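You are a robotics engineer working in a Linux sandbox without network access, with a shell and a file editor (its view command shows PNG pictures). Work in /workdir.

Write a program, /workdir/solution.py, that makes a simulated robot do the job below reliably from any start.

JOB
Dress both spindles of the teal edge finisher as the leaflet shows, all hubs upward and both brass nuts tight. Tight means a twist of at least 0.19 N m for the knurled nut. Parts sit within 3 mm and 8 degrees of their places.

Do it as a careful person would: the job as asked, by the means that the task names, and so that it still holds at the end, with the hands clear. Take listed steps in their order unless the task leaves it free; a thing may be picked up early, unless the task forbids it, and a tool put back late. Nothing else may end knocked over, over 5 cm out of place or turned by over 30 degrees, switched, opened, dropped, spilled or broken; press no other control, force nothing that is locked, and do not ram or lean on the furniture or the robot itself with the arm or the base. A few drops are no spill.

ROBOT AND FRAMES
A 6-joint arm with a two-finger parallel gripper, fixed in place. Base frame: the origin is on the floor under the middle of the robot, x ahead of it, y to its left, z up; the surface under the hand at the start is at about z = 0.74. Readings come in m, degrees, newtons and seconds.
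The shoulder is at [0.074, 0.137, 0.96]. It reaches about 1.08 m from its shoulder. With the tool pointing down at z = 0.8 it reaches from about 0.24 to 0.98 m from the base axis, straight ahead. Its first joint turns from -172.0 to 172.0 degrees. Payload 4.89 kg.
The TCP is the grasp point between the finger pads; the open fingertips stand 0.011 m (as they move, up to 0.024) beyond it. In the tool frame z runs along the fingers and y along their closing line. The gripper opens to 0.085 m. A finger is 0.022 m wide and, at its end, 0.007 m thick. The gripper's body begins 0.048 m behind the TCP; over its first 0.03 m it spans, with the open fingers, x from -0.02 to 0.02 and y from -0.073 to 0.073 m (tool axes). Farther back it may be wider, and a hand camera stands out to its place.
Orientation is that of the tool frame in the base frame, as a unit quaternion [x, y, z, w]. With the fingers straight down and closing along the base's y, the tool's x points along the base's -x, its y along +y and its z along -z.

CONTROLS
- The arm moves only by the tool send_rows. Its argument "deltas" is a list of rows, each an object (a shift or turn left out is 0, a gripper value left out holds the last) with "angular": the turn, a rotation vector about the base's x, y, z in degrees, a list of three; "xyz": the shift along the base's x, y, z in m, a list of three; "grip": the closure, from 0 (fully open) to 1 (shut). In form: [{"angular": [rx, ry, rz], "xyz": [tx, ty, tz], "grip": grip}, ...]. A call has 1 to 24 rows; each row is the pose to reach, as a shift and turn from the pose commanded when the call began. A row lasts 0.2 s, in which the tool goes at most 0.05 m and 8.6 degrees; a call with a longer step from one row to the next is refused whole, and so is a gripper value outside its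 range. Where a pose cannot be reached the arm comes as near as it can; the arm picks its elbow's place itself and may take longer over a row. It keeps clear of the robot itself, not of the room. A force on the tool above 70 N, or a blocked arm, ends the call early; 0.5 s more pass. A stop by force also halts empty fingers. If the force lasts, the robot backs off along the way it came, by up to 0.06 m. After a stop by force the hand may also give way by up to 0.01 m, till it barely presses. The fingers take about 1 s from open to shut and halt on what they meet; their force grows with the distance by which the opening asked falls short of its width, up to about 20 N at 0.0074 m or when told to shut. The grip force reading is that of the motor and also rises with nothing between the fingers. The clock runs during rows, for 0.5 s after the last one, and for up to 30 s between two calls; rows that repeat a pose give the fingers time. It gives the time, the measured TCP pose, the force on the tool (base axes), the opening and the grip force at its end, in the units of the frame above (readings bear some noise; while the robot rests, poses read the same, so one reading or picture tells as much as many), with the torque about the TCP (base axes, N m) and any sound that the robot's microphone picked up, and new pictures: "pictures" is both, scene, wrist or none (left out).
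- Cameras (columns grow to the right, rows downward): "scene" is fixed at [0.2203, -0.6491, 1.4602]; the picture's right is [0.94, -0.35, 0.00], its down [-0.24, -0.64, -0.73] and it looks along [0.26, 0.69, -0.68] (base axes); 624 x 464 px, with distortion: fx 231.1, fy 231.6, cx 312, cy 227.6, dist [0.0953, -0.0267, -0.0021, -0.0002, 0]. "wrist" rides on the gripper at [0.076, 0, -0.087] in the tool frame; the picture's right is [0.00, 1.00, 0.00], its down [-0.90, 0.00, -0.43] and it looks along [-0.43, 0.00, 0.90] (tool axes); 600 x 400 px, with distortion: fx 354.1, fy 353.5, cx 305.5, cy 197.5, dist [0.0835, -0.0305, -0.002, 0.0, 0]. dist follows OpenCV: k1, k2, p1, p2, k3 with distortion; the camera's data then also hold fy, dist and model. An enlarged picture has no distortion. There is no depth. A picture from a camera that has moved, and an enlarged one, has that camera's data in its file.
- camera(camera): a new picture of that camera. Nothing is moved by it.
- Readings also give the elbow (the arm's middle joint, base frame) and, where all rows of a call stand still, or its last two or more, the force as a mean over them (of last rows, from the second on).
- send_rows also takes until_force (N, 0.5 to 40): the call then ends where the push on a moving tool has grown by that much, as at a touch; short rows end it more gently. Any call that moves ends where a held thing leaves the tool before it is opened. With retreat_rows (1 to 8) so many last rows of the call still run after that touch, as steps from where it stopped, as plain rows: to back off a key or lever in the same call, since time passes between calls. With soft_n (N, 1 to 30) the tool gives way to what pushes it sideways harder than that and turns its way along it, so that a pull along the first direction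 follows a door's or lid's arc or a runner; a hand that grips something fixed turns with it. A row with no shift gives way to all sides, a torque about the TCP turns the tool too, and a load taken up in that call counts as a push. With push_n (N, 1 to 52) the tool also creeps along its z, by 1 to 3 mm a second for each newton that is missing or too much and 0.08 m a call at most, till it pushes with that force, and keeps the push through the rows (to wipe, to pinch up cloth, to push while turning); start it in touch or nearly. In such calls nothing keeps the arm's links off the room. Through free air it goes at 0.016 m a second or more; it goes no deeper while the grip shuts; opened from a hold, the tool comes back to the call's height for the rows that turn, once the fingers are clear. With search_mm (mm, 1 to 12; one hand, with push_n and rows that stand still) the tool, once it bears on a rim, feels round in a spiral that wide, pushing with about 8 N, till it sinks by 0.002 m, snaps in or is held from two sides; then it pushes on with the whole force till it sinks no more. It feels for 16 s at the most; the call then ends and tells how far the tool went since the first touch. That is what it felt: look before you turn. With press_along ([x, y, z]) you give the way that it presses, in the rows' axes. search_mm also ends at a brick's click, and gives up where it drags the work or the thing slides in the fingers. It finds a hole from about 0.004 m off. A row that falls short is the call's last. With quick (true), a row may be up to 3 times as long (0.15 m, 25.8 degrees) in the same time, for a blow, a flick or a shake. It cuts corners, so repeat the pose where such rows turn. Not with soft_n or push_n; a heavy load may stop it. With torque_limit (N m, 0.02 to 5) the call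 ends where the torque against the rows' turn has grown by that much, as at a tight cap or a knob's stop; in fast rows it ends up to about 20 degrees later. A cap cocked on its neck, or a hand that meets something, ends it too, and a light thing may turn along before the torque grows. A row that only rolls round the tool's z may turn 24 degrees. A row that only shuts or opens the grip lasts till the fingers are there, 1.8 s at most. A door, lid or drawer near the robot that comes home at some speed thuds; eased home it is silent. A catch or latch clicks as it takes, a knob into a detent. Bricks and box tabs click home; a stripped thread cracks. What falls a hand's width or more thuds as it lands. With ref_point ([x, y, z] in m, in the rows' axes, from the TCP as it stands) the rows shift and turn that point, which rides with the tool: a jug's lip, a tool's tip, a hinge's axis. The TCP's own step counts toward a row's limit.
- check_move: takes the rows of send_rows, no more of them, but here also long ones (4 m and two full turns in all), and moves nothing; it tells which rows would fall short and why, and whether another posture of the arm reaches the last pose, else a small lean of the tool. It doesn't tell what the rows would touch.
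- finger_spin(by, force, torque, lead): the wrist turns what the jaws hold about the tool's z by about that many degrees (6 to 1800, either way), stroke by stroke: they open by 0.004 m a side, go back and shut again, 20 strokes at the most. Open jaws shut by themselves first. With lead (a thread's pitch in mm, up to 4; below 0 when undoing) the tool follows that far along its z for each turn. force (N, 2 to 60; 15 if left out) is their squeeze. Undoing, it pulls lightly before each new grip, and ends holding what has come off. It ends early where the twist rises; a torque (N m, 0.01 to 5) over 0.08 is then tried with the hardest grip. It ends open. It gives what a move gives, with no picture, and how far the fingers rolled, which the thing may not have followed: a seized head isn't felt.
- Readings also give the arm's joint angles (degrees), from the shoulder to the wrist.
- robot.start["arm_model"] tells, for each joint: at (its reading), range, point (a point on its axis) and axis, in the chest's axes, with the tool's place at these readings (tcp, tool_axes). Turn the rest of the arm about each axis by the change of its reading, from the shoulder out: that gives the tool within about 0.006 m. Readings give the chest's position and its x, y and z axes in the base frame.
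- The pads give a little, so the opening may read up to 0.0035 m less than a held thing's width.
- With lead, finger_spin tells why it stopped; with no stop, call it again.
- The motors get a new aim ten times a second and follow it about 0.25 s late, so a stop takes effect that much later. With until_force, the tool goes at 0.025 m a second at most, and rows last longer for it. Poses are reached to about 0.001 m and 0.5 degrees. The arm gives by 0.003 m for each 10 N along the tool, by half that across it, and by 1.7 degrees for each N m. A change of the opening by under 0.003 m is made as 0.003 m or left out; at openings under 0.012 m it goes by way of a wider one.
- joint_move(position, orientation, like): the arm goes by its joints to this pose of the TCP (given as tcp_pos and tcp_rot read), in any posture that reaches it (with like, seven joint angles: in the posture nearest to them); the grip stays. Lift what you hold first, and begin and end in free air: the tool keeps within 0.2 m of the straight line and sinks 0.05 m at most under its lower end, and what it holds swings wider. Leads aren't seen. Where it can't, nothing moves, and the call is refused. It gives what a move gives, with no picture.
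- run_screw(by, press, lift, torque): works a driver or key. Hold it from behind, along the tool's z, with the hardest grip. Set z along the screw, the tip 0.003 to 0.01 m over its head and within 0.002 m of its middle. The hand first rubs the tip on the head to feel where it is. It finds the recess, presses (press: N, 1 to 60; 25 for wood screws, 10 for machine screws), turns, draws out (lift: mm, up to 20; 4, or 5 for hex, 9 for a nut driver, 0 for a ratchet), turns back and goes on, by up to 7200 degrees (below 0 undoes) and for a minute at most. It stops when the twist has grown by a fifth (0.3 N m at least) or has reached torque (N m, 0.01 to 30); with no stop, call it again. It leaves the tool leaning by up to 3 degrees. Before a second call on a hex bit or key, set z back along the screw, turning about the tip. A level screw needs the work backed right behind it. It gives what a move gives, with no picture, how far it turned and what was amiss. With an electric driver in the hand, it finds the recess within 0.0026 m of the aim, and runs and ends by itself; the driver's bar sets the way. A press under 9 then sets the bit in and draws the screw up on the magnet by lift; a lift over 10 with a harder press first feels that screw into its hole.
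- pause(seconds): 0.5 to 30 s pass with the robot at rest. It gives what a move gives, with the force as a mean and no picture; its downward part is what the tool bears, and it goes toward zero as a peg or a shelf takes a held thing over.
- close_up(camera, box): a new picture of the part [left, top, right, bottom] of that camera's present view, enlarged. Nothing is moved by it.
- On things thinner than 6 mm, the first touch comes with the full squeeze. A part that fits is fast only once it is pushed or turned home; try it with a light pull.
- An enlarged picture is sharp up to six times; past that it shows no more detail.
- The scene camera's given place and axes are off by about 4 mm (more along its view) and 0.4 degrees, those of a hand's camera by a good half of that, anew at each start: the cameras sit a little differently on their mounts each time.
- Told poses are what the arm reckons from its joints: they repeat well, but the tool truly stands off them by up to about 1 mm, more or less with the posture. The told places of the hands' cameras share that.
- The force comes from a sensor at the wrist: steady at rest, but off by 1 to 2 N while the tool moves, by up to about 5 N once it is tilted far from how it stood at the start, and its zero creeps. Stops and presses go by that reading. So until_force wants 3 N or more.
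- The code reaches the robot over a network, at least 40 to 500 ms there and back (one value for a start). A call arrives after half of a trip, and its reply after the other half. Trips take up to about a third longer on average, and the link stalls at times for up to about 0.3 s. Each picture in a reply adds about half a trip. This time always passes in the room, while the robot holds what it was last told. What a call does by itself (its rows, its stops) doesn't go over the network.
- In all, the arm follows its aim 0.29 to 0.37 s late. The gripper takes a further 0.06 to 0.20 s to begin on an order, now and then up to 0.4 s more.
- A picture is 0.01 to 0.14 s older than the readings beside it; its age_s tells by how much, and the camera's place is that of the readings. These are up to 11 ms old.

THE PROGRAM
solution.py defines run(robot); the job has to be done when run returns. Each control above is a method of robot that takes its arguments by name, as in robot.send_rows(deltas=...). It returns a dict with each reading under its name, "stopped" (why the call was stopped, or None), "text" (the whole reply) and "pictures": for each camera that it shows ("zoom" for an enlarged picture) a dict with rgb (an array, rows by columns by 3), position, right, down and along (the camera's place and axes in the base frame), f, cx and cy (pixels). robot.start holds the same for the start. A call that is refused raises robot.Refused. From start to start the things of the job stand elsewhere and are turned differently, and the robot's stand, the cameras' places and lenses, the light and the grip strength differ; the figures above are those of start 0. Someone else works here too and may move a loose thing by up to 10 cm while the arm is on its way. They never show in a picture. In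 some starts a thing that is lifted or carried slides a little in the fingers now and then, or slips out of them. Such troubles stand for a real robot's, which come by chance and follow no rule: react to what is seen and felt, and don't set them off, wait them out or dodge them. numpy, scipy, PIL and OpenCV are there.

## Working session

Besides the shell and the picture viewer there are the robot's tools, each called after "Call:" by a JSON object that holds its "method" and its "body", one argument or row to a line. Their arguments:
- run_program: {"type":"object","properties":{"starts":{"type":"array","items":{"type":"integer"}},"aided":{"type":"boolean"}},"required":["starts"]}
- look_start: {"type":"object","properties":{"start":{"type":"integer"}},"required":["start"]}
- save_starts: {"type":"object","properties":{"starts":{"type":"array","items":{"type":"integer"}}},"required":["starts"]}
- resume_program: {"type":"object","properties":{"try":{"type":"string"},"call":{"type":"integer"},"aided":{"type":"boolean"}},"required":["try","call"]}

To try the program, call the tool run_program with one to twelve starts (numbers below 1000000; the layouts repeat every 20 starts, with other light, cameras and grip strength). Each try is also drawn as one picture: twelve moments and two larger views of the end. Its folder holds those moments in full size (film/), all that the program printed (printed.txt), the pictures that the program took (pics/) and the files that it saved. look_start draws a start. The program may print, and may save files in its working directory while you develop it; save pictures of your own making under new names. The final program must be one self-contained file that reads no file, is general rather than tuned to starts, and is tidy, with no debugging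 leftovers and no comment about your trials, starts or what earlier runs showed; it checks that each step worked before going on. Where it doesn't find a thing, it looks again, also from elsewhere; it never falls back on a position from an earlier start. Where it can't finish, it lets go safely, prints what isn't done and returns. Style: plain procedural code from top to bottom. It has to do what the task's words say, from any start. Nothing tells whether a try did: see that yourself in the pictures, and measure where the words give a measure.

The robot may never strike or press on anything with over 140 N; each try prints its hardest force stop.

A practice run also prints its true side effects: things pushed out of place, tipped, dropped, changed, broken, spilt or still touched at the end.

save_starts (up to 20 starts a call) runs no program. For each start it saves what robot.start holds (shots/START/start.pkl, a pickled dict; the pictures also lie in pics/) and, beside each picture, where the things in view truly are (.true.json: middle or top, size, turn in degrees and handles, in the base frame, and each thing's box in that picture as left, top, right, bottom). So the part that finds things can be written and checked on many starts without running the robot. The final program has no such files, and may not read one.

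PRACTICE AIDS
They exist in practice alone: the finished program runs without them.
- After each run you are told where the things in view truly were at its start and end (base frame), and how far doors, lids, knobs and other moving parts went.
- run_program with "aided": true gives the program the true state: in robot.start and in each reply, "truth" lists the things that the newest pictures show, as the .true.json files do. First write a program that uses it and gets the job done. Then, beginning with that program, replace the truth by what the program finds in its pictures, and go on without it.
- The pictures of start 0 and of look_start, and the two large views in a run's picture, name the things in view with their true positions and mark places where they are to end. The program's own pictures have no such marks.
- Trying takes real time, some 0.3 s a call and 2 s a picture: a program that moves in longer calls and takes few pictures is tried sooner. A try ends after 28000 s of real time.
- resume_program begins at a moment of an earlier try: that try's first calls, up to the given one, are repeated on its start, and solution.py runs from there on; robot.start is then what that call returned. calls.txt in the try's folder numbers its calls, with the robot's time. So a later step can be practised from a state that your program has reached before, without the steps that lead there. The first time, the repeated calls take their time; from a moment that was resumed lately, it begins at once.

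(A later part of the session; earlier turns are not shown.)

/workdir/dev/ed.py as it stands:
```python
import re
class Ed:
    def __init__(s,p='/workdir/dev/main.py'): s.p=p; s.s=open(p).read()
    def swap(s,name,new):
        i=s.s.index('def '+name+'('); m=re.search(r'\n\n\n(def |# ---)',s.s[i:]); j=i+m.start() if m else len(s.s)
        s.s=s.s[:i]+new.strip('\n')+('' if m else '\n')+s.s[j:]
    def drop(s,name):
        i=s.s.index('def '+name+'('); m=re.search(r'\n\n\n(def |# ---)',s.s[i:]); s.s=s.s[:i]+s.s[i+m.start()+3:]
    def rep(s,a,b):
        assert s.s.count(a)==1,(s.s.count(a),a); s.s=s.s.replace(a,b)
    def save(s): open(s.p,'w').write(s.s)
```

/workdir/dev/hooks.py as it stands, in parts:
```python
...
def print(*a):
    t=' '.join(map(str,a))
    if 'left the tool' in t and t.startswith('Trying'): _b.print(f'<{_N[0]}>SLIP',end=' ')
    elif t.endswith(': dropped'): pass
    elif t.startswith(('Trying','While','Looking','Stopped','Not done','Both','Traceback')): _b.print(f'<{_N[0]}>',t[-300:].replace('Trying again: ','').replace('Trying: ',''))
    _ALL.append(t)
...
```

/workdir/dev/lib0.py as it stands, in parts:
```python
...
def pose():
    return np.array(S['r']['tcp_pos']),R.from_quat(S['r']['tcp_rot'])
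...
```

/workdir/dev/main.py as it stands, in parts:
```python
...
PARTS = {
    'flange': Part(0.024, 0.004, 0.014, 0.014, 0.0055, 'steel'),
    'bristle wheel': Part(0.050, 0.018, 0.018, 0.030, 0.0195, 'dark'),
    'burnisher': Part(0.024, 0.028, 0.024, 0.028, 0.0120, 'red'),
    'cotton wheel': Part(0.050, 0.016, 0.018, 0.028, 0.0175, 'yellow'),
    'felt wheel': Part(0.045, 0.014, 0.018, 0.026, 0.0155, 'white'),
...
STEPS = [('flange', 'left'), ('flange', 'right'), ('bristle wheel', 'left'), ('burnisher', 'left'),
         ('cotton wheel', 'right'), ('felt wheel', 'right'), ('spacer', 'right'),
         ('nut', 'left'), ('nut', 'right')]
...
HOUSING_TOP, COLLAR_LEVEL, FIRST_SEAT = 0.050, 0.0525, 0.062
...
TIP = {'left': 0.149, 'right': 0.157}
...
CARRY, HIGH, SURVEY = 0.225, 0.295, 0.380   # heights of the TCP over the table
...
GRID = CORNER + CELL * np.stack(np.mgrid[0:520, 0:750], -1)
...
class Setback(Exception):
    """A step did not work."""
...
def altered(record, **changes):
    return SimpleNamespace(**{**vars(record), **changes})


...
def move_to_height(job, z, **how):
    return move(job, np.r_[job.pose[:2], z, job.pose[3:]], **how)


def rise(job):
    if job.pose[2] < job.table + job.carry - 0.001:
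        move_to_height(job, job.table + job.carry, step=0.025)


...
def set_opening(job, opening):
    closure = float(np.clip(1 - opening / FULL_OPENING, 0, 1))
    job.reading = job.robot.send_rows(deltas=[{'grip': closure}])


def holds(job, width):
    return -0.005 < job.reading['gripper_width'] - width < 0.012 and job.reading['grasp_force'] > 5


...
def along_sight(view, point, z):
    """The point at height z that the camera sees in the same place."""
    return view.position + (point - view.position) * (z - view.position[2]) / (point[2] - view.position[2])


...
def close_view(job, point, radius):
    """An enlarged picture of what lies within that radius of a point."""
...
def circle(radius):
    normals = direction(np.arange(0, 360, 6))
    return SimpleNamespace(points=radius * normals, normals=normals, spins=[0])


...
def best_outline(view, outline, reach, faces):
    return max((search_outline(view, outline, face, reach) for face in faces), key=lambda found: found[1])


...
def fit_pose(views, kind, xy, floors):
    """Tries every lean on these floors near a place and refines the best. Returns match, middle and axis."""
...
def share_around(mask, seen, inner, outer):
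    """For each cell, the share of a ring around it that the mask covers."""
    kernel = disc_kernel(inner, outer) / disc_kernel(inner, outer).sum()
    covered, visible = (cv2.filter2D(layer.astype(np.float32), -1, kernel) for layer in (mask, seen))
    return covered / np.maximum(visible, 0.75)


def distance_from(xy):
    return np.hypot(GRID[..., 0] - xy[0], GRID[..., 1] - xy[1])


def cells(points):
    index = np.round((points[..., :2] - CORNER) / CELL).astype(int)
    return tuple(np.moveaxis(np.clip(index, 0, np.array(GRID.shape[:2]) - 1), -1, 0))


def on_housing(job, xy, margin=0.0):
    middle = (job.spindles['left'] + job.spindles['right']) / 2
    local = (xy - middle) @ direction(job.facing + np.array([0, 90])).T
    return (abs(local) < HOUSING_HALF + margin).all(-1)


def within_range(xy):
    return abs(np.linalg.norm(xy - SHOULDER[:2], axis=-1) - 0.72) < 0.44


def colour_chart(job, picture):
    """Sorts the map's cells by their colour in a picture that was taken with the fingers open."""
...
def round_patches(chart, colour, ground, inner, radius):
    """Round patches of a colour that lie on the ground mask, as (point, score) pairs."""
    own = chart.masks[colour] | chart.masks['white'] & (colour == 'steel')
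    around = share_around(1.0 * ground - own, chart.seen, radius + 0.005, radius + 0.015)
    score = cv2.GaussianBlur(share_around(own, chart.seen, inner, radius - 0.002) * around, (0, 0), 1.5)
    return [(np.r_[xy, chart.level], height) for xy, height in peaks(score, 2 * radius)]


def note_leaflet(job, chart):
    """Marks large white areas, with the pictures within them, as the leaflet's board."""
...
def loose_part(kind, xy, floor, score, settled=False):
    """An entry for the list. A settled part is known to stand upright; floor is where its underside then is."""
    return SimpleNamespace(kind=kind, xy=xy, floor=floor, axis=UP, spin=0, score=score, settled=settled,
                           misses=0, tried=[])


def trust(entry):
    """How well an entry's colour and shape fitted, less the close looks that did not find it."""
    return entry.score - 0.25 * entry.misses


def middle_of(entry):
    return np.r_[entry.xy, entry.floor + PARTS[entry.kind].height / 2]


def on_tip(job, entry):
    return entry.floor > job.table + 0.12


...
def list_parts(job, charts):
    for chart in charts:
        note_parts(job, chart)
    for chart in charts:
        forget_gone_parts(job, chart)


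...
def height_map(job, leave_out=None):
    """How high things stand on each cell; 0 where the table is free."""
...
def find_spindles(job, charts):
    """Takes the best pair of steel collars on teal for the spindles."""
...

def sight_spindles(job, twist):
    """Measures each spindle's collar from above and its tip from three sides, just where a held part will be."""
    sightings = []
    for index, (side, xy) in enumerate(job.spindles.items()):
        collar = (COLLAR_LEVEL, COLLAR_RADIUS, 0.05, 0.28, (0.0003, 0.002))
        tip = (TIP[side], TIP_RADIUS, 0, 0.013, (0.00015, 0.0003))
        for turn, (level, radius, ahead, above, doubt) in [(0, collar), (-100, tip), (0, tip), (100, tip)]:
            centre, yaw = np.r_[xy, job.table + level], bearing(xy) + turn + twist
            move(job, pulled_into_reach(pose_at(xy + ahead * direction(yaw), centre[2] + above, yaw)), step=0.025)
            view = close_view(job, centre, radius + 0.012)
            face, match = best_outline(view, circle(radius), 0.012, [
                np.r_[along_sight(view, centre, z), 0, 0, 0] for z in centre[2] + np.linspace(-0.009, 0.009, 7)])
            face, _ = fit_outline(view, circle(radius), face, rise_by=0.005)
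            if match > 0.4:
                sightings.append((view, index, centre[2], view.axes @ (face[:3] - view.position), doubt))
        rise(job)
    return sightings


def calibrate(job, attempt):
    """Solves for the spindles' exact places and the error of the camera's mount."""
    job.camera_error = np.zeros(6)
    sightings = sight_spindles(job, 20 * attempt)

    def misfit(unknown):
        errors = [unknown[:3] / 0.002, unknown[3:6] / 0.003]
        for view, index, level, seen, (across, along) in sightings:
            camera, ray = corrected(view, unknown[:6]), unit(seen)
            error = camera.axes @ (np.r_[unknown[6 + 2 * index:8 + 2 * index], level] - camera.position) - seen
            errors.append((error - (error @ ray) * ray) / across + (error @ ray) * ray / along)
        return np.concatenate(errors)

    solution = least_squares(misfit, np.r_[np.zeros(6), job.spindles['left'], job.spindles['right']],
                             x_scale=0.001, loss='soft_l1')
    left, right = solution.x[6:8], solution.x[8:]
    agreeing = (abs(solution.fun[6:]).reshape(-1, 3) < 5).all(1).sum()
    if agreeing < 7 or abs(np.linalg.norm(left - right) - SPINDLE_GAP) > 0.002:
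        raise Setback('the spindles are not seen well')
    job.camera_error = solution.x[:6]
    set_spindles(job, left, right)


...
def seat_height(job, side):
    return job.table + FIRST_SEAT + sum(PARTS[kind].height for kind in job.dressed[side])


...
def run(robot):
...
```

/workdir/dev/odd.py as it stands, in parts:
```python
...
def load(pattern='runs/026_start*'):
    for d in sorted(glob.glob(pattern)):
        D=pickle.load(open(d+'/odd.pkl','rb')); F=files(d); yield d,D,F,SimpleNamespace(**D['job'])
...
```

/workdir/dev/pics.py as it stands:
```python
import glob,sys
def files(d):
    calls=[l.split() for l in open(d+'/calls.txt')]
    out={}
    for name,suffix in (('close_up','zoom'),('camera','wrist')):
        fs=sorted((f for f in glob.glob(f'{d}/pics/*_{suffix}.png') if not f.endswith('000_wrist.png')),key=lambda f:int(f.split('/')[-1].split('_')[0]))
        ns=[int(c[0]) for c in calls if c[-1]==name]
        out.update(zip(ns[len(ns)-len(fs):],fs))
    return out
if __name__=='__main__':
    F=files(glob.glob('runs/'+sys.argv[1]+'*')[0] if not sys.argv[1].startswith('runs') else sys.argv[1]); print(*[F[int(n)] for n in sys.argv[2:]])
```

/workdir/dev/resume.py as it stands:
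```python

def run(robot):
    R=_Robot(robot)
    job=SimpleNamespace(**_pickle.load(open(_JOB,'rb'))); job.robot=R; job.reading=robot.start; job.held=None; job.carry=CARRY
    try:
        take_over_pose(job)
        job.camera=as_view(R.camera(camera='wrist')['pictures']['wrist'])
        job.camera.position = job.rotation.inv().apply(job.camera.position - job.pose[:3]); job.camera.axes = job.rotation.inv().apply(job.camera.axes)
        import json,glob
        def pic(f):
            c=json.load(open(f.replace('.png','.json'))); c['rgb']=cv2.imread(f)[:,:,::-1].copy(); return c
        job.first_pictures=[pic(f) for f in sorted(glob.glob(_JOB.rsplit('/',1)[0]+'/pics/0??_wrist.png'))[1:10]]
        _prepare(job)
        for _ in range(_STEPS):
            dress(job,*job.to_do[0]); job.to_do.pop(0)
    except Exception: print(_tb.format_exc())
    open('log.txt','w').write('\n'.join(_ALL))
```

```bash
cd /workdir; cp dev/main.py dev/main_tmp.py; cat > /tmp/e.py <<'E'
import sys; sys.path.insert(0,'dev')
from ed import Ed
e=Ed()
e.swap('on_tip','''
def spindle_at(job, places):
    """The side whose spindle stands at a place, or at one of several; or None."""
    return next((side for side, spindle in job.spindles.items()
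                 if np.linalg.norm(places[..., :2] - spindle, axis=-1).min() < 0.015), None)
''')
e.swap('note_parts','''
def note_parts(job, chart):
    """Adds the loose parts that a chart shows to the list, or renews their entries."""
    ground = chart.masks['table'] | chart.seen & on_housing(job, GRID, 0.05)
    floors = np.maximum(height_map(altered(job, loose=[])), job.table)
    for kind in {kind for kind, _ in job.to_do}:
        part = PARTS[kind]
        inner = part.hub + 0.008 if 'wheel' in kind else 0.007
        for point, score in round_patches(chart, part.colour, ground, inner, part.radius):
            sight = np.array([along_sight(chart.view, point, job.table + z) for z in np.arange(0.17, 0, -0.002)])
            sunk = floors[cells(sight)] + 0.7 * part.disc - sight[:, 2]
            first = np.argmax(sunk > 0)
            xy, floor, in_wall = sight[first, :2], float(floors[cells(sight[first])]), sunk[first] > 0.005
            if in_wall or spindle_at(job, sight[:60]) or job.leaflet[cells(xy)] or not within_range(xy):
                continue
            entry = next((old for old in job.loose
                          if old.kind == kind and np.linalg.norm(old.xy - xy) < part.radius + 0.015), None)
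            if entry is None:
                job.loose.append(loose_part(kind, xy, floor, score))
            elif score > entry.score - 0.2:
                entry.xy, entry.floor, entry.score = xy, floor, max(score, entry.score)
''')
e.rep("around = share_around(1.0 * ground - own, chart.seen","around = share_around(np.where(own, -1, ground), chart.seen")
e.rep('''    others = [other.xy for other in job.loose if other.kind != entry.kind and trust(other) > 0.7]
    if on_tip(job, entry):
        floors = entry.floor - np.arange(0, part.radius + 0.005, 0.005)
    else:
        floors, others = job.table + np.array([0, 0.017, HOUSING_TOP]), [*others, *job.spindles.values()]
    match, middle, axis = fit_pose(views, entry.kind, entry.xy, floors)
    if match < 0.26 or any(np.linalg.norm(xy - middle[:2]) < 0.015 for xy in others):
        return False
''','''    side = spindle_at(job, entry.xy)
    floors = [job.table, job.table + 0.017, max(entry.floor, job.table + HOUSING_TOP)]
    if side:
        floors = job.table + TIP[side] - np.arange(0, part.radius + 0.005, 0.005)
    match, middle, axis = fit_pose(views, entry.kind, entry.xy, floors)
    if match < (0.35 if side else 0.26) or is_another_part(job, entry.kind, middle):
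        return False
''')
e.rep('''def measure_fallen(job, entry):''','''def is_another_part(job, kind, middle):
    """Whether a fitted part, or a loose one of another kind, takes up the place where this one seems to be."""
    side = spindle_at(job, middle)
    if side:
        return middle[2] - PARTS[kind].height / 2 < seat_height(job, side) - 0.002
    return any(other.kind != kind and trust(other) > 0.7 and np.linalg.norm(other.xy - middle[:2]) < 0.015
               for other in job.loose)


def measure_fallen(job, entry):''')
e.rep("job.carry = HIGH if on_tip(job, entry) else CARRY","job.carry = HIGH if spindle_at(job, entry.xy) else CARRY")
e.swap('lift','''
def lift(job, entry, grasp):
    """Closes the fingers on a part, tries it with a light pull and raises it; higher if a wheel hangs aslant."""
    set_opening(job, 0)
    if not holds(job, grasp.width):
        raise Setback(f'the fingers did not close on the {entry.kind}')
    held = SimpleNamespace(
        kind=entry.kind, grasp=grasp, middle=job.rotation.inv().apply(middle_of(entry) - job.pose[:3]),
        drop=job.reading['tcp_pos'][2] - entry.floor, spin=entry.spin - job.pose[3])
    if not move_to_height(job, job.pose[2] + 0.010, step=0.005, touch=15):
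        raise Setback(f'the {entry.kind} is stuck')
    job.loose = [other for other in job.loose if other is not entry and np.linalg.norm(other.xy - entry.xy) > 0.025]
    job.held, job.carry = held, HIGH if 'wheel' in entry.kind and entry.axis[2] < 0.9 else CARRY
    rise(job)
''')
e.rep('''        if bare[distance_from(place) < part.radius].mean() > 0.8:
''','''        patch = distance_from(place) < part.radius
        if bare[patch].sum() > 0.8 * patch.sum():
''')
e.save()
E
python3 /tmp/e.py; grep -n "on_tip" dev/*.py | head; awk 'length>120' dev/main.py
cat > dev/t27.py <<'E'
import sys,glob,pickle,json,re,importlib; sys.path.insert(0,'dev')
import numpy as np, cv2
from types import SimpleNamespace
from multiprocessing import Pool
import main as new, main_v6 as old
from pics import files
def pic(f):
    c=json.load(open(f.replace('.png','.json'))); c['rgb']=cv2.imread(f)[:,:,::-1].copy(); return c
def work(d):
    cv2.setNumThreads(1); res=[]
    P=[pic(f) for f in sorted(glob.glob(d+'/pics/0??_wrist.png'))[1:10]]
    for M in (old,new):
        job=SimpleNamespace(**pickle.load(open(d+'/job.pkl','rb'))); ref=dict(job.spindles); job.leaflet[:]=0; job.loose=[]; job.camera_error=np.zeros(6); job.table=0.74
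        C=[M.colour_chart(job,p) for p in P]
        for c in C: M.note_leaflet(job,c)
        M.find_spindles(job,C); M.list_parts(job,C); res.append(job.loose)
        assert np.linalg.norm(job.spindles['left']-ref['left'])<0.01
    lay=int(d.split('start')[1])%20; T=LAY[lay]; out=[]
    for L in res:
        real=[];used=set()
        for kind,xy in T:
            c=[(np.linalg.norm(e.xy-xy),i) for i,e in enumerate(L) if e.kind==kind and np.linalg.norm(e.xy-xy)<0.03]
            if c: used.add(min(c)[1]); real.append((L[min(c)[1]].score,min(c)[0],L[min(c)[1]].floor))
            else: real.append((0,0,0.74))
        gh=sorted([(round(e.score,2),e.kind,np.round(e.xy,2).tolist(),round(e.floor-0.74,2)) for i,e in enumerate(L) if i not in used],reverse=True)
        out.append((min(r[0] for r in real),max(r[1] for r in real),max(r[2] for r in real),len(gh),gh[:1]))
    return d,out
LAY={}
for s in range(20):
    t=json.load(open(f'shots/{s}/pics/000_scene.true.json'))['things']+json.load(open(f'shots/{s}/pics/000_wrist.true.json'))['things']; L=[]
    for x in t:
        k=next((k for k in new.PARTS if k in x['name']),None)
        if k and not any(np.linalg.norm(np.array(x['centre'][:2])-q)<0.005 for _,q in L): L.append((k,np.array(x['centre'][:2])))
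    LAY[s]=L
if __name__=='__main__':
    print([len(v) for v in LAY.values()])
    ds=[d for p in sys.argv[1:] for d in sorted(glob.glob(f'runs/{p}_*')) if glob.glob(d+'/job.pkl')]
    R=Pool(2).map(work,ds,1)
    for k in (0,1):
        print('min score',sorted((round(o[k][0],2),d[-4:]) for d,o in R)[:5]); print('max err',sorted(((round(float(o[k][1]),4),d[-4:]) for d,o in R),reverse=True)[:4],'floor',max(o[k][2] for d,o in R))
        print('ghosts',np.mean([o[k][3] for d,o in R]),sorted(((o[k][4],d[-4:]) for d,o in R),reverse=True)[:8])
E
time python3 dev/t27.py 033 034 035 039 040
```

```text
dev/main_tmp.py:540:def on_tip(job, entry):
dev/main_tmp.py:819:    if on_tip(job, entry):
dev/main_tmp.py:836:    job.carry = HIGH if on_tip(job, entry) else CARRY
dev/main_v5.py:529:def on_tip(job, entry):
dev/main_v5.py:798:    if on_tip(job, entry):
dev/main_v5.py:825:        job.carry = HIGH if on_tip(job, entry) else CARRY
dev/main_v6.py:538:def on_tip(job, entry):
dev/main_v6.py:817:    if on_tip(job, entry):
dev/main_v6.py:834:    job.carry = HIGH if on_tip(job, entry) else CARRY
[9, 9, 9, 9, 9, 9, 9, 9, 9, 9, 9, 9, 9, 9, 9, 9, 9, 9, 9, 9]multiprocessing.pool.RemoteTraceback: 
"""
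Traceback (most recent call last):
  File "/workdir/dev/t27.py", line 17, in work
    assert np.linalg.norm(job.spindles['left']-ref['left'])<0.01
           ^^^^^^^^^^^^^^^^^^^^^^^^^^^^^^^^^^^^^^^^^^^^^^^^^^^^^
AssertionError
"""

The above exception was the direct cause of the following exception:

Traceback (most recent call last):
  File "/workdir/dev/t27.py", line 38, in <module>
    R=Pool(2).map(work,ds,1)
AssertionError

real	5m54.517s
user	11m29.793s
sys	0m8.723s
```

```bash
cd /workdir; python3 - <<'E'
s=open('dev/t27.py').read()
s=s.replace("        assert np.linalg.norm(job.spindles['left']-ref['left'])<0.01\n","        err=max(np.linalg.norm(job.spindles[k]-ref[k]) for k in ref)\n        if err>0.008: print(d,M.__name__,round(err,4),flush=True)\n")
open('dev/t27.py','w').write(s)
E
cat > /tmp/p.py <<'E'
import sys; sys.path.insert(0,'dev')
import t27,cProfile,pstats
cProfile.run("t27.work('runs/039_start4007')",'/tmp/prof')
pstats.Stats('/tmp/prof').sort_stats('cumtime').print_stats(14)
E
python3 /tmp/p.py | tail -20 | cut -c1-150; time python3 dev/t27.py 034 035 039
```

```text
   Ordered by: cumulative time
   List reduced from 293 to 14 due to restriction <14>

   ncalls  tottime  percall  cumtime  percall filename:lineno(function)
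        1    0.000    0.000   14.692   14.692 {built-in method builtins.exec}
        1    0.003    0.003   14.692   14.692 <string>:1(<module>)
        1    0.006    0.006   14.690   14.690 /workdir/dev/t27.py:9(work)
      576    7.495    0.013    7.495    0.013 {filter2D}
       72    0.053    0.001    4.321    0.060 /workdir/dev/main_v6.py:507(round_patches)
        1    0.000    0.000    4.310    4.310 /workdir/dev/main.py:609(list_parts)
        1    0.000    0.000    4.305    4.305 /workdir/dev/main_v6.py:606(list_parts)
       72    0.047    0.001    4.103    0.057 /workdir/dev/main.py:508(round_patches)
      144    0.039    0.000    3.925    0.027 /workdir/dev/main_v6.py:449(share_around)
        9    0.009    0.001    3.925    0.436 /workdir/dev/main.py:546(note_parts)
        9    0.004    0.000    3.901    0.433 /workdir/dev/main_v6.py:542(note_parts)
      432    0.001    0.000    3.861    0.009 /workdir/dev/main_v6.py:452(<genexpr>)
      144    0.035    0.000    3.730    0.026 /workdir/dev/main.py:449(share_around)
      432    0.001    0.000    3.672    0.008 /workdir/dev/main.py:452(<genexpr>)


[9, 9, 9, 9, 9, 9, 9, 9, 9, 9, 9, 9, 9, 9, 9, 9, 9, 9, 9, 9]
runs/034_start316 main_v6 0.0087
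runs/034_start316 main 0.0087
runs/035_start1323 main_v6 0.0099
runs/035_start1323 main 0.0099
runs/039_start4001 main_v6 0.0091
runs/039_start4001 main 0.0091
runs/039_start4059 main_v6 0.0097
runs/039_start4059 main 0.0097
min score [(0.81, '1727'), (0.81, '2030'), (0.81, 't310'), (0.81, 't315'), (0.81, 't316')]
max err [(0.01, '4005'), (0.0098, 't316'), (0.0094, '4001'), (0.0092, 't314')] floor 0.74
ghosts 5.0 [([(0.72, 'flange', [0.28, 0.19], 0.0)], 't316'), ([(0.66, 'flange', [0.28, 0.19], 0.0)], '1323'), ([(0.51, 'flange', [0.28, 0.2], 0.0)], '4003'), ([(0.48, 'flange', [0.42, 0.34], 0.0)], '4008'), ([(0.48, 'bristle wheel', [0.39, 0.5], 0.0)], '1727'), ([(0.47, 'flange', [0.42, 0.34], 0.0)], '4039'), ([(0.47, 'flange', [0.42, 0.34], 0.0)], '4019'), ([(0.47, 'flange', [0.28, 0.24], 0.0)], '1020')]
min score [(0.81, '1727'), (0.81, '2030'), (0.81, 't310'), (0.82, '1828'), (0.83, '1121')]
max err [(0.0112, '4005'), (0.0109, 't314'), (0.0095, '4001'), (0.0088, 't316')] floor 0.7400000095367432
ghosts 5.882352941176471 [([(0.88, 'nut', [0.87, -0.15], 0.05)], '4039'), ([(0.88, 'nut', [0.87, -0.15], 0.05)], '4019'), ([(0.87, 'nut', [0.87, -0.15], 0.05)], 't319'), ([(0.84, 'nut', [0.87, -0.15], 0.05)], '4059'), ([(0.73, 'flange', [0.28, 0.19], 0.0)], 't316'), ([(0.66, 'flange', [0.28, 0.19], 0.0)], '1323'), ([(0.52, 'flange', [0.28, 0.2], 0.0)], '4003'), ([(0.48, 'flange', [0.42, 0.34], 0.0)], '4008')]
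real	4m17.001s
user	8m21.004s
sys	0m5.897s
```

```bash
cd /workdir; cat > /tmp/e.py <<'E'
import sys; sys.path.insert(0,'dev')
from ed import Ed
e=Ed()
e.swap('note_parts','''
def place_seen(job, view, point, part, floors):
    """Follows a line of sight down to where a part can lie. Returns the place and its floor, or None."""
    sight = np.array([along_sight(view, point, job.table + z) for z in np.arange(0.17, -0.03, -0.002)])
    floors = floors[cells(sight)]
    floors = np.minimum(floors[:-15], floors[15:])  # what shows just over an edge lies behind it
    sunk = floors + 0.7 * part.disc - sight[:-15, 2]
    first = np.argmax(sunk > 0)
    xy = sight[first, :2]
    if sunk[first] > 0.005 or spindle_at(job, sight[:60]) or job.leaflet[cells(xy)] or not within_range(xy):
        return None
    return xy, floors[first]


def note_parts(job, chart):
    """Adds the loose parts that a chart shows to the list, or renews their entries."""
    ground = chart.masks['table'] | chart.seen & on_housing(job, GRID, 0.05)
    floors = np.maximum(height_map(altered(job, loose=[])), job.table, dtype=float)
    for kind in {kind for kind, _ in job.to_do}:
        part = PARTS[kind]
        inner = part.hub + 0.008 if 'wheel' in kind else 0.007
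        for point, score in round_patches(chart, part.colour, ground, inner, part.radius):
            place = place_seen(job, chart.view, point, part, floors)
            if place is None:
                continue
            entry = next((old for old in job.loose
                          if old.kind == kind and np.linalg.norm(old.xy - place[0]) < part.radius + 0.015), None)
            if entry is None:
                job.loose.append(loose_part(kind, *place, score))
            elif score > entry.score - 0.2:
                entry.xy, entry.floor, entry.score = *place, max(score, entry.score)
''')
e.save()
E
python3 /tmp/e.py
cat > dev/t28.py <<'E'
import sys,glob,pickle,json; sys.path.insert(0,'dev')
from main import *
from multiprocessing import Pool
def pic(f):
    c=json.load(open(f.replace('.png','.json'))); c['rgb']=cv2.imread(f)[:,:,::-1].copy(); return c
def work(d):
    cv2.setNumThreads(1); out=[]
    P=[pic(f) for f in sorted(glob.glob(d+'/pics/0??_wrist.png'))[1:10]]
    for cal in (0,1):
        job=SimpleNamespace(**pickle.load(open(d+'/job.pkl','rb'))); ref=dict(job.spindles); job.camera_error=job.camera_error*cal
        find_spindles(job,[colour_chart(job,p) for p in P]); out.append([job.spindles[k]-ref[k] for k in ref])
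    return out
if __name__=='__main__':
    ds=[d for p in sys.argv[1:] for d in sorted(glob.glob(f'runs/{p}_*')) if glob.glob(d+'/job.pkl')]
    R=np.array(Pool(2).map(work,ds,1))*1000
    for c in (0,1): print('cal',c,'mean',R[:,c].mean(0).round(1).tolist(),'std',R[:,c].std(0).round(1).tolist(),'max abs',abs(R[:,c]).max(0).round(1).tolist())
E
time python3 dev/t28.py 033 034 035 039 040
```

```text
cal 0 mean [[-0.5, -0.5], [-0.7, -0.5]] std [[3.5, 2.3], [3.7, 2.6]] max abs [[10.1, 5.2], [9.9, 5.6]]
cal 1 mean [[-1.2, -0.5], [-1.4, -0.3]] std [[1.2, 1.3], [0.9, 1.3]] max abs [[4.0, 3.7], [4.1, 2.7]]
real	2m13.444s
user	4m15.714s
sys	0m8.263s
```

```bash
cd /workdir; cat > /tmp/e.py <<'E'
import sys; sys.path.insert(0,'dev')
from ed import Ed
e=Ed()
e.rep("def sight_spindles(job, twist):","def sight_spindles(job, twist, reach):")
e.rep("close_view(job, centre, radius + 0.012)","close_view(job, centre, radius + reach)")
e.rep("best_outline(view, circle(radius), 0.012, [","best_outline(view, circle(radius), reach, [")
e.rep("sight_spindles(job, 20 * attempt)","sight_spindles(job, twist=20 * attempt, reach=0.012 + 0.005 * attempt)")
e.save()
s=open('dev/t27.py').read()
s=s.replace("for M in (old,new):","for M in (new,):").replace("for k in (0,1):","for k in (0,):").replace("if err>0.008","if err>0.02")
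open('dev/t27.py','w').write(s)
E
python3 /tmp/e.py; time python3 dev/t27.py 033 034 035 039 040; grep -n "DROPPED nut\|=====  *nut" runs/040_start5019/log.txt; ls runs/040_start5019/*.pkl runs/040_start5015/*.pkl; grep -A12 "DROPPED nut" runs/040_start5019/log.txt | grep -v truth | cut -c1-150 | tail -14
```

```text
[9, 9, 9, 9, 9, 9, 9, 9, 9, 9, 9, 9, 9, 9, 9, 9, 9, 9, 9, 9]
min score [(0.8, '5007'), (0.81, '1727'), (0.81, '2030'), (0.81, 't307'), (0.81, 't310')]
max err [(0.0127, 't303'), (0.0112, '4005'), (0.0109, 't314'), (0.0096, '5015')] floor 0.74
ghosts 5.76 [([(0.73, 'flange', [0.28, 0.19], np.float64(0.0))], 't316'), ([(0.71, 'flange', [0.28, 0.19], np.float64(0.0))], '5016'), ([(0.67, 'flange', [0.28, 0.2], np.float64(0.0))], 't303'), ([(0.66, 'flange', [0.28, 0.19], np.float64(0.0))], '1323'), ([(0.52, 'flange', [0.28, 0.2], np.float64(0.0))], '4003'), ([(0.48, 'flange', [0.42, 0.34], np.float64(0.0))], '5008'), ([(0.48, 'flange', [0.42, 0.34], np.float64(0.0))], '4008'), ([(0.48, 'flange', [0.41, 0.34], np.float64(0.0))], 't308')]
708:===== nut left t 1772.3 call 853
725:Trying: DROPPED nut wheel (0.646, -0.121, 0.748, 180)
806:===== nut right t 2252.3 call 1011
856:Trying: DROPPED nut top (0.817, -0.025, 0.882, 0) (0.774, -0.034, 0.85, 92)
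runs/040_start5015/job.pkl
runs/040_start5015/job_150.pkl
runs/040_start5015/job_239.pkl
runs/040_start5015/job_280.pkl
runs/040_start5015/job_350.pkl
runs/040_start5015/job_42.pkl
runs/040_start5015/job_439.pkl
runs/040_start5015/job_530.pkl
runs/040_start5015/job_629.pkl
runs/040_start5015/job_803.pkl
runs/040_start5019/job.pkl
runs/040_start5019/job_1011.pkl
runs/040_start5019/job_209.pkl
runs/040_start5019/job_317.pkl
runs/040_start5019/job_42.pkl
runs/040_start5019/job_430.pkl
runs/040_start5019/job_568.pkl
runs/040_start5019/job_701.pkl
runs/040_start5019/job_829.pkl
runs/040_start5019/job_853.pkl
  [876] height_on_spindle (nut, left) -> None
  [877] t=1809.6 p=[0.7868, -0.0239, 0.9647] F=[-0.6, -1.2, 0.0] T=[0.19, -0.06, -0.01] w=0.0848 g=0.1  
  [898] t=1847.7 p=[0.6431, -0.1241, 0.9647] F=[-0.1, -0.6, -0.1] T=[0.13, 0.01, -0.01] w=0.0848 g=0.1  
  [905] fit_pose (nut) -> (0.5290, [0.6463, -0.1201, 0.7465], [0.0248, 0.0128, -0.9996])
--
Trying: DROPPED nut top (0.817, -0.025, 0.882, 0) (0.774, -0.034, 0.85, 92)
Trying again: dropped
  [1085] t=2436.6 p=[0.7817, -0.033, 0.9649] F=[-0.4, -0.6, 1.2] T=[0.12, -0.05, -0.01] w=0.0848 g=0.1  
  [1087] t=2439.1 p=[0.7878, -0.168, 0.9651] F=[-0.3, -0.6, 1.2] T=[0.11, -0.02, 0.0] w=0.0848 g=0.1  
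  [1088] best_outline () -> ([0.8166, -0.1747, 0.8958, 0.0, 0.0, 0.0], 0.4136)
  [1088] height_on_spindle (nut, right) -> None
  [1089] t=2440.0 p=[0.7878, -0.168, 0.9651] F=[-0.2, -0.2, 1.2] T=[0.06, -0.02, 0.0] w=0.0848 g=0.1  
  [1110] t=2475.5 p=[0.8762, -0.1786, 0.9646] F=[-0.5, -0.8, 1.0] T=[0.13, -0.07, -0.02] w=0.0848 g=0.1  
  [1117] fit_pose (nut) -> (0.1544, [0.8667, -0.187, 0.7684], [-0.4068, 0.0887, 0.9092])
real	2m48.584s
user	5m28.068s
sys	0m4.983s
```

```bash
cd /workdir; cat > /tmp/e.py <<'E'
import sys; sys.path.insert(0,'dev')
from ed import Ed
e=Ed()
e.rep('''            places = [*job.spindles.values(), *(entry.xy for entry in job.loose if trust(entry) > 0.7)]
''','''            surest = sorted(job.loose, key=trust)[-len(STEPS):]
            places = [*job.spindles.values(), *(entry.xy for entry in surest if trust(entry) > 0.7)]
''')
e.save()
E
python3 /tmp/e.py; grep -h "free_spots\|^table" runs/034_start316/log.txt | cut -c1-250 | head -3
(cat dev/main.py dev/hooks.py dev/resume.py; printf "_JOB='/workdir/runs/040_start5019/job_1011.pkl'; _STEPS=1\ndef _prepare(job):\n    job.loose=[]; look_around(job,'nut',0); print(_f(job.loose))\n") > solution.py
```

```text
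  [20] free_spots () -> ([0.462, 0.15], [0.58, 0.194], [0.538, 0.124], [0.504, 0.22], [0.422, 0.22])
table 0.7395 spindles ([0.7666, 0.0239], [0.7666, -0.1259]) facing 0.0136 err [-0.0007, 0.0023, 0.0004, 0.0033, 0.0039, 0.0018] bounds ([0.2837, -0.4655], [0.9204, 0.3173])
  [185] free_spots () -> ([0.472, -0.142], [0.588, -0.182], [0.512, -0.212], [0.548, -0.112], [0.476, -0.062])
```

Call:
{"method": "resume_program", "body": {
  "try": "040_start5019",
  "call": 1088
}}

```text
start 5019: the program ran to its end; ended at 2893 s after 139 calls; force stops 0; side effects: fin nut was dropped, not set down; fin brush was dropped, not set down; fin flange was dropped, not set down; picture: runs/041_start5019/film.png
truly, at the start (base frame, m): steel flange middle [0.945, -0.048, 0.747], turned 116.0 degrees; bristle wheel middle [0.737, 0.097, 0.755], turned -112.0 degrees; grooved burnisher middle [0.748, 0.219, 0.754], turned 43.0 degrees; steel flange middle [0.678, -0.16, 0.747], turned 53.0 degrees; cotton wheel middle [0.837, -0.378, 0.754], turned 98.0 degrees; felt wheel middle [0.695, -0.327, 0.753], turned -145.0 degrees; spacer middle [0.71, -0.463, 0.746], turned 121.0 degrees; knurled nut middle [0.774, 0.366, 0.748], turned -145.0 degrees; knurled nut middle [0.921, -0.164, 0.748], turned 125.0 degrees
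truly, at the end (base frame, m): bristle wheel middle [0.817, -0.025, 0.831], turned -90.0 degrees; grooved burnisher middle [0.817, -0.025, 0.86], turned -90.0 degrees; cotton wheel middle [0.817, -0.175, 0.83], turned 152.0 degrees; felt wheel middle [0.817, -0.175, 0.857], turned -30.0 degrees; spacer middle [0.817, -0.175, 0.876], turned 150.0 degrees; knurled nut middle [0.817, -0.025, 0.882], turned 156.0 degrees; knurled nut middle [0.817, -0.175, 0.891], turned 42.0 degrees
<60>SLIP
```

```bash
cd /workdir; grep -v "truth\|best_outline\|fit_outline\|free_spots" runs/041_start5019/log.txt | awk '/plan_grasp/{if(p)next; p=1; print; next}{p=0; print}' | cut -c1-330 | sed 's/T=.*w=/w=/' | head -50
```

```text
  [2] t=2440.1 p=[0.788, -0.1681, 0.9652] F=[-0.4, -0.6, 1.0] w=0.0848 g=0.0  
({kind=nut, xy=[0.7975, -0.1292], floor=0.8318, axis=[0.0, 0.0, 1.0], spin=0, score=0.3701, settled=False, misses=0}, {kind=nut, xy=[0.8197, -0.221], floor=0.8318, axis=[0.0, 0.0, 1.0], spin=0, score=0.2927, settled=False, misses=0}, {kind=nut, xy=[0.7772, -0.0335], floor=0.8338, axis=[0.0, 0.0, 1.0], spin=0, score=0.8565, settl
===== nut right t 2465.9 call 21
  [23] t=2473.4 p=[0.7767, -0.0337, 0.9644] F=[-0.4, -1.2, 1.0] w=0.0848 g=0.1  
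  [30] fit_pose (nut) -> (0.2951, [0.7747, -0.0337, 0.8493], [-0.9663, -0.2561, -0.0269])
  [30] measure_fallen () -> True
  [30] find_part (nut) -> {kind=nut, xy=[0.7747, -0.0337], floor=0.8413, axis=[-0.9663, -0.2561, -0.0269], spin=0, score=0.8565, settled=False, misses=0}
  [30] plan_grasp () -> (148.0225, ([0.7671, -0.0354, 0.8633, 12.3032, 27.0, 0.0], 0.0340, 0.0460, 0.0040, [0.0, 0.0], (-62.0000, 0), False))
  [32] t=2497.7 p=[0.7666, -0.0355, 0.9649] F=[-1.0, -1.4, 1.3] w=0.046 g=0.0  
  [33] t=2502.7 p=[0.7669, -0.0359, 0.8634] F=[-1.4, -1.4, 2.1] w=0.046 g=0.1  
  [35] t=2505.1 p=[0.7669, -0.036, 0.8635] F=[-1.2, -1.4, 2.2] w=0.0336 g=44.6  
  [36] t=2506.5 p=[0.7667, -0.0358, 0.8727] F=[-1.2, -1.2, -0.2] w=0.0336 g=44.8  
  [40] t=2520.1 p=[0.7558, 0.1696, 0.7607] F=[-1.4, 3.0, -0.1] w=0.0336 g=44.1 stopped in row 24: TOUCH 
  [41] t=2521.1 p=[0.7558, 0.1696, 0.7606] F=[-1.2, 3.2, -0.7] w=0.0468 g=0.1  
  [44] t=2528.5 p=[0.7518, 0.1558, 0.9648] F=[0.1, -0.6, 1.4] w=0.0853 g=0.0  
  [51] fit_pose (nut) -> (0.6161, [0.7529, 0.1572, 0.7465], [-0.0024, 0.0169, 0.9999])
  [51] measure_fallen () -> True
  [51] find_part (nut) -> {kind=nut, xy=[0.7529, 0.1572], floor=0.7398, axis=[0.0, 0.0, 1.0], spin=0, score=1.0000, settled=False, misses=0}
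  [51] plan_grasp () -> (0.0000, ([0.7529, 0.1572, 0.7664, 12.7819, 0.0, 0.0], 0.0340, 0.0460, 0.0080, [0.0, 0.0], (0.0000, 0), True))
  [53] t=2552.9 p=[0.7522, 0.1573, 0.9646] F=[0.1, -1.2, 1.3] w=0.0464 g=0.2  
  [54] t=2558.4 p=[0.7524, 0.1575, 0.8459] F=[0.1, -0.8, 1.7] w=0.0464 g=0.1  
  [55] t=2562.4 p=[0.7525, 0.1574, 0.7662] F=[0.2, -0.7, 1.8] w=0.0464 g=0.1  
  [56] measure_flat () -> True
  [58] t=2564.9 p=[0.7528, 0.1568, 0.7666] F=[0.0, -0.5, 2.1] w=0.0336 g=44.2  
  [59] t=2566.3 p=[0.7528, 0.1567, 0.777] F=[0.4, -0.8, 0.3] w=0.0336 g=45.4  
  [60] t=2567.6 p=[0.7526, 0.157, 0.8739] F=[0.3, -1.2, 0.9] w=0.0 g=15.0 stopped in row 5: the held thing left the tool; the commanded pose is now the measured one 
Trying again: stopped in row 5: the held thing left the tool; the commanded pose is now the measured one
  [62] t=2569.9 p=[0.7525, 0.157, 0.874] F=[0.0, -1.1, 0.9] w=0.0128 g=0.0  
  [65] t=2576.0 p=[0.7881, -0.1684, 0.9652] F=[0.2, -0.4, 1.5] w=0.0853 g=0.0  
  [66] height_on_spindle (nut, right) -> None
  [67] t=2576.9 p=[0.7881, -0.1684, 0.9652] F=[0.4, -0.6, 1.2] w=0.0853 g=0.2  
  [88] t=2609.3 p=[0.7452, 0.2175, 0.9647] F=[0.2, -1.4, 1.7] w=0.0853 g=0.1  
  [95] fit_pose (nut) -> (0.5268, [0.7468, 0.2175, 0.7468], [0.0057, 0.0014, -1.0])
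  [95] measure_fallen () -> True
  [95] find_part (nut) -> {kind=nut, xy=[0.7468, 0.2175], floor=0.7398, axis=[-0.0, -0.0, -1.0], spin=0, score=0.8897, settled=False, misses=0}
  [95] plan_grasp () -> (283.0000, ([0.7389, 0.2089, 0.7641, 47.5739, 56.0, 0.0], 0.0340, 0.0460, 0.0040, [0.0, 0.0], (-62.0000, 0), False))
  [97] t=2633.1 p=[0.7391, 0.2082, 0.9652] F=[-1.4, -2.6, 1.0] w=0.0464 g=0.2  
  [98] t=2638.6 p=[0.7393, 0.2083, 0.8478] F=[-1.6, -2.4, 1.6] w=0.0464 g=0.1  
  [99] t=2642.9 p=[0.7389, 0.2081, 0.7649] F=[-1.9, -2.1, 2.5] w=0.0464 g=0.1 stopped in row 18: TOUCH 
  [101] t=2645.1 p=[0.7388, 0.2082, 0.7651] F=[-3.0, -2.7, 1.7] w=0.034 g=44.6  
  [102] t=2646.6 p=[0.7389, 0.2083, 0.7748] F=[-2.0, -2.6, 0.0] w=0.034 g=44.9  
  [106] t=2661.2 p=[0.7508, 0.2232, 0.7607] F=[-1.5, 1.3, 0.0] w=0.034 g=45.1 stopped in row 23: TOUCH 
  [107] t=2662.4 p=[0.7508, 0.2232, 0.7607] F=[-1.9, 1.8, 0.1] w=0.0468 g=0.0  
  [110] t=2670.5 p=[0.7562, 0.2034, 0.9649] F=[0.2, -0.8, 1.5] w=0.0853 g=0.0  
  [117] fit_pose (nut) -> (0.6116, [0.7507, 0.2167, 0.7463], [0.0113, 0.0279, 0.9995])
  [117] measure_fallen () -> True
  [117] find_part (nut) -> {kind=nut, xy=[0.7507, 0.2167], floor=0.7398, axis=[0.0, 0.0, 1.0], spin=0, score=1.0000, settled=False, misses=0}
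  [117] plan_grasp () -> (0.0000, ([0.7507, 0.2167, 0.7664, 17.4191, 0.0, 0.0], 0.0340, 0.0460, 0.0080, [0.0, 0.0], (0.0000, 0), True))
  [119] t=2694.7 p=[0.7508, 0.2163, 0.9648] F=[0.2, -0.9, 1.5] w=0.0464 g=0.0  
  [120] t=2700.1 p=[0.7506, 0.2161, 0.8459] F=[-0.4, -0.7, 1.9] w=0.0464 g=0.0  
```

```bash
cd /workdir; (cat dev/main.py dev/hooks.py dev/resume.py; printf "_JOB='/workdir/runs/040_start5015/job_803.pkl'; _STEPS=1\ndef _prepare(job):\n    job.loose=[]\n") > solution.py
```

```text
(no output)
```

Call:
{"method": "resume_program", "body": {
  "try": "040_start5015",
  "call": 803
}}

```text
start 5015: the program ran to its end; ended at 2286 s after 221 calls; force stops 0; side effects: fin nut on the floor; picture: runs/042_start5015/film.png
truly, at the start (base frame, m): steel flange middle [0.879, 0.015, 0.747], turned -95.0 degrees; bristle wheel middle [0.744, 0.311, 0.755], turned 27.0 degrees; grooved burnisher middle [0.854, 0.179, 0.754], turned 29.0 degrees; steel flange middle [0.74, -0.214, 0.747], turned -15.0 degrees; cotton wheel middle [0.709, -0.418, 0.754], turned 167.0 degrees; felt wheel middle [0.502, -0.1, 0.753], turned -136.0 degrees; spacer middle [0.81, -0.222, 0.746], turned -92.0 degrees; knurled nut middle [0.567, 0.188, 0.748], turned 149.0 degrees; knurled nut middle [0.648, 0.02, 0.748], turned -84.0 degrees
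truly, at the end (base frame, m): bristle wheel middle [0.767, 0.074, 0.831], turned 30.0 degrees; grooved burnisher middle [0.767, 0.075, 0.86], turned 29.0 degrees; cotton wheel middle [0.767, -0.075, 0.83], turned -90.0 degrees; felt wheel middle [0.767, -0.075, 0.857], turned -30.0 degrees; spacer middle [0.767, -0.075, 0.876], turned 30.0 degrees; knurled nut middle [0.767, 0.075, 0.882], turned 145.0 degrees
<115> no nut is to be seen
<216> no nut is to be seen
<221> dress(job,kind,side)
                                                                       ~~~~~~^^^^^^^^^^^^^^^
  File "solution.py", line 1228, in dress
    raise Setback(f'the {kind} could not be fitted on the {side} spindle')
<run_path>.Setback: the nut could not be fitted on the right spindle
```

```bash
cd /workdir; cp dev/main.py dev/main_v7.py; python3 - <<'E'
s=open('dev/hooks.py').read()
s=s.replace("t[-300:].replace(","t.split(' (the readings')[0].split('; the commanded')[0][-300:].replace(")
open('dev/hooks.py','w').write(s)
E
(cat dev/main.py dev/hooks.py dev/exp11.py; echo "_KINDS=list(PARTS); _MODES=['edge','top','wheel','spindle','spindle']; _SEED=33") > solution.py
```

```text
(no output)
```

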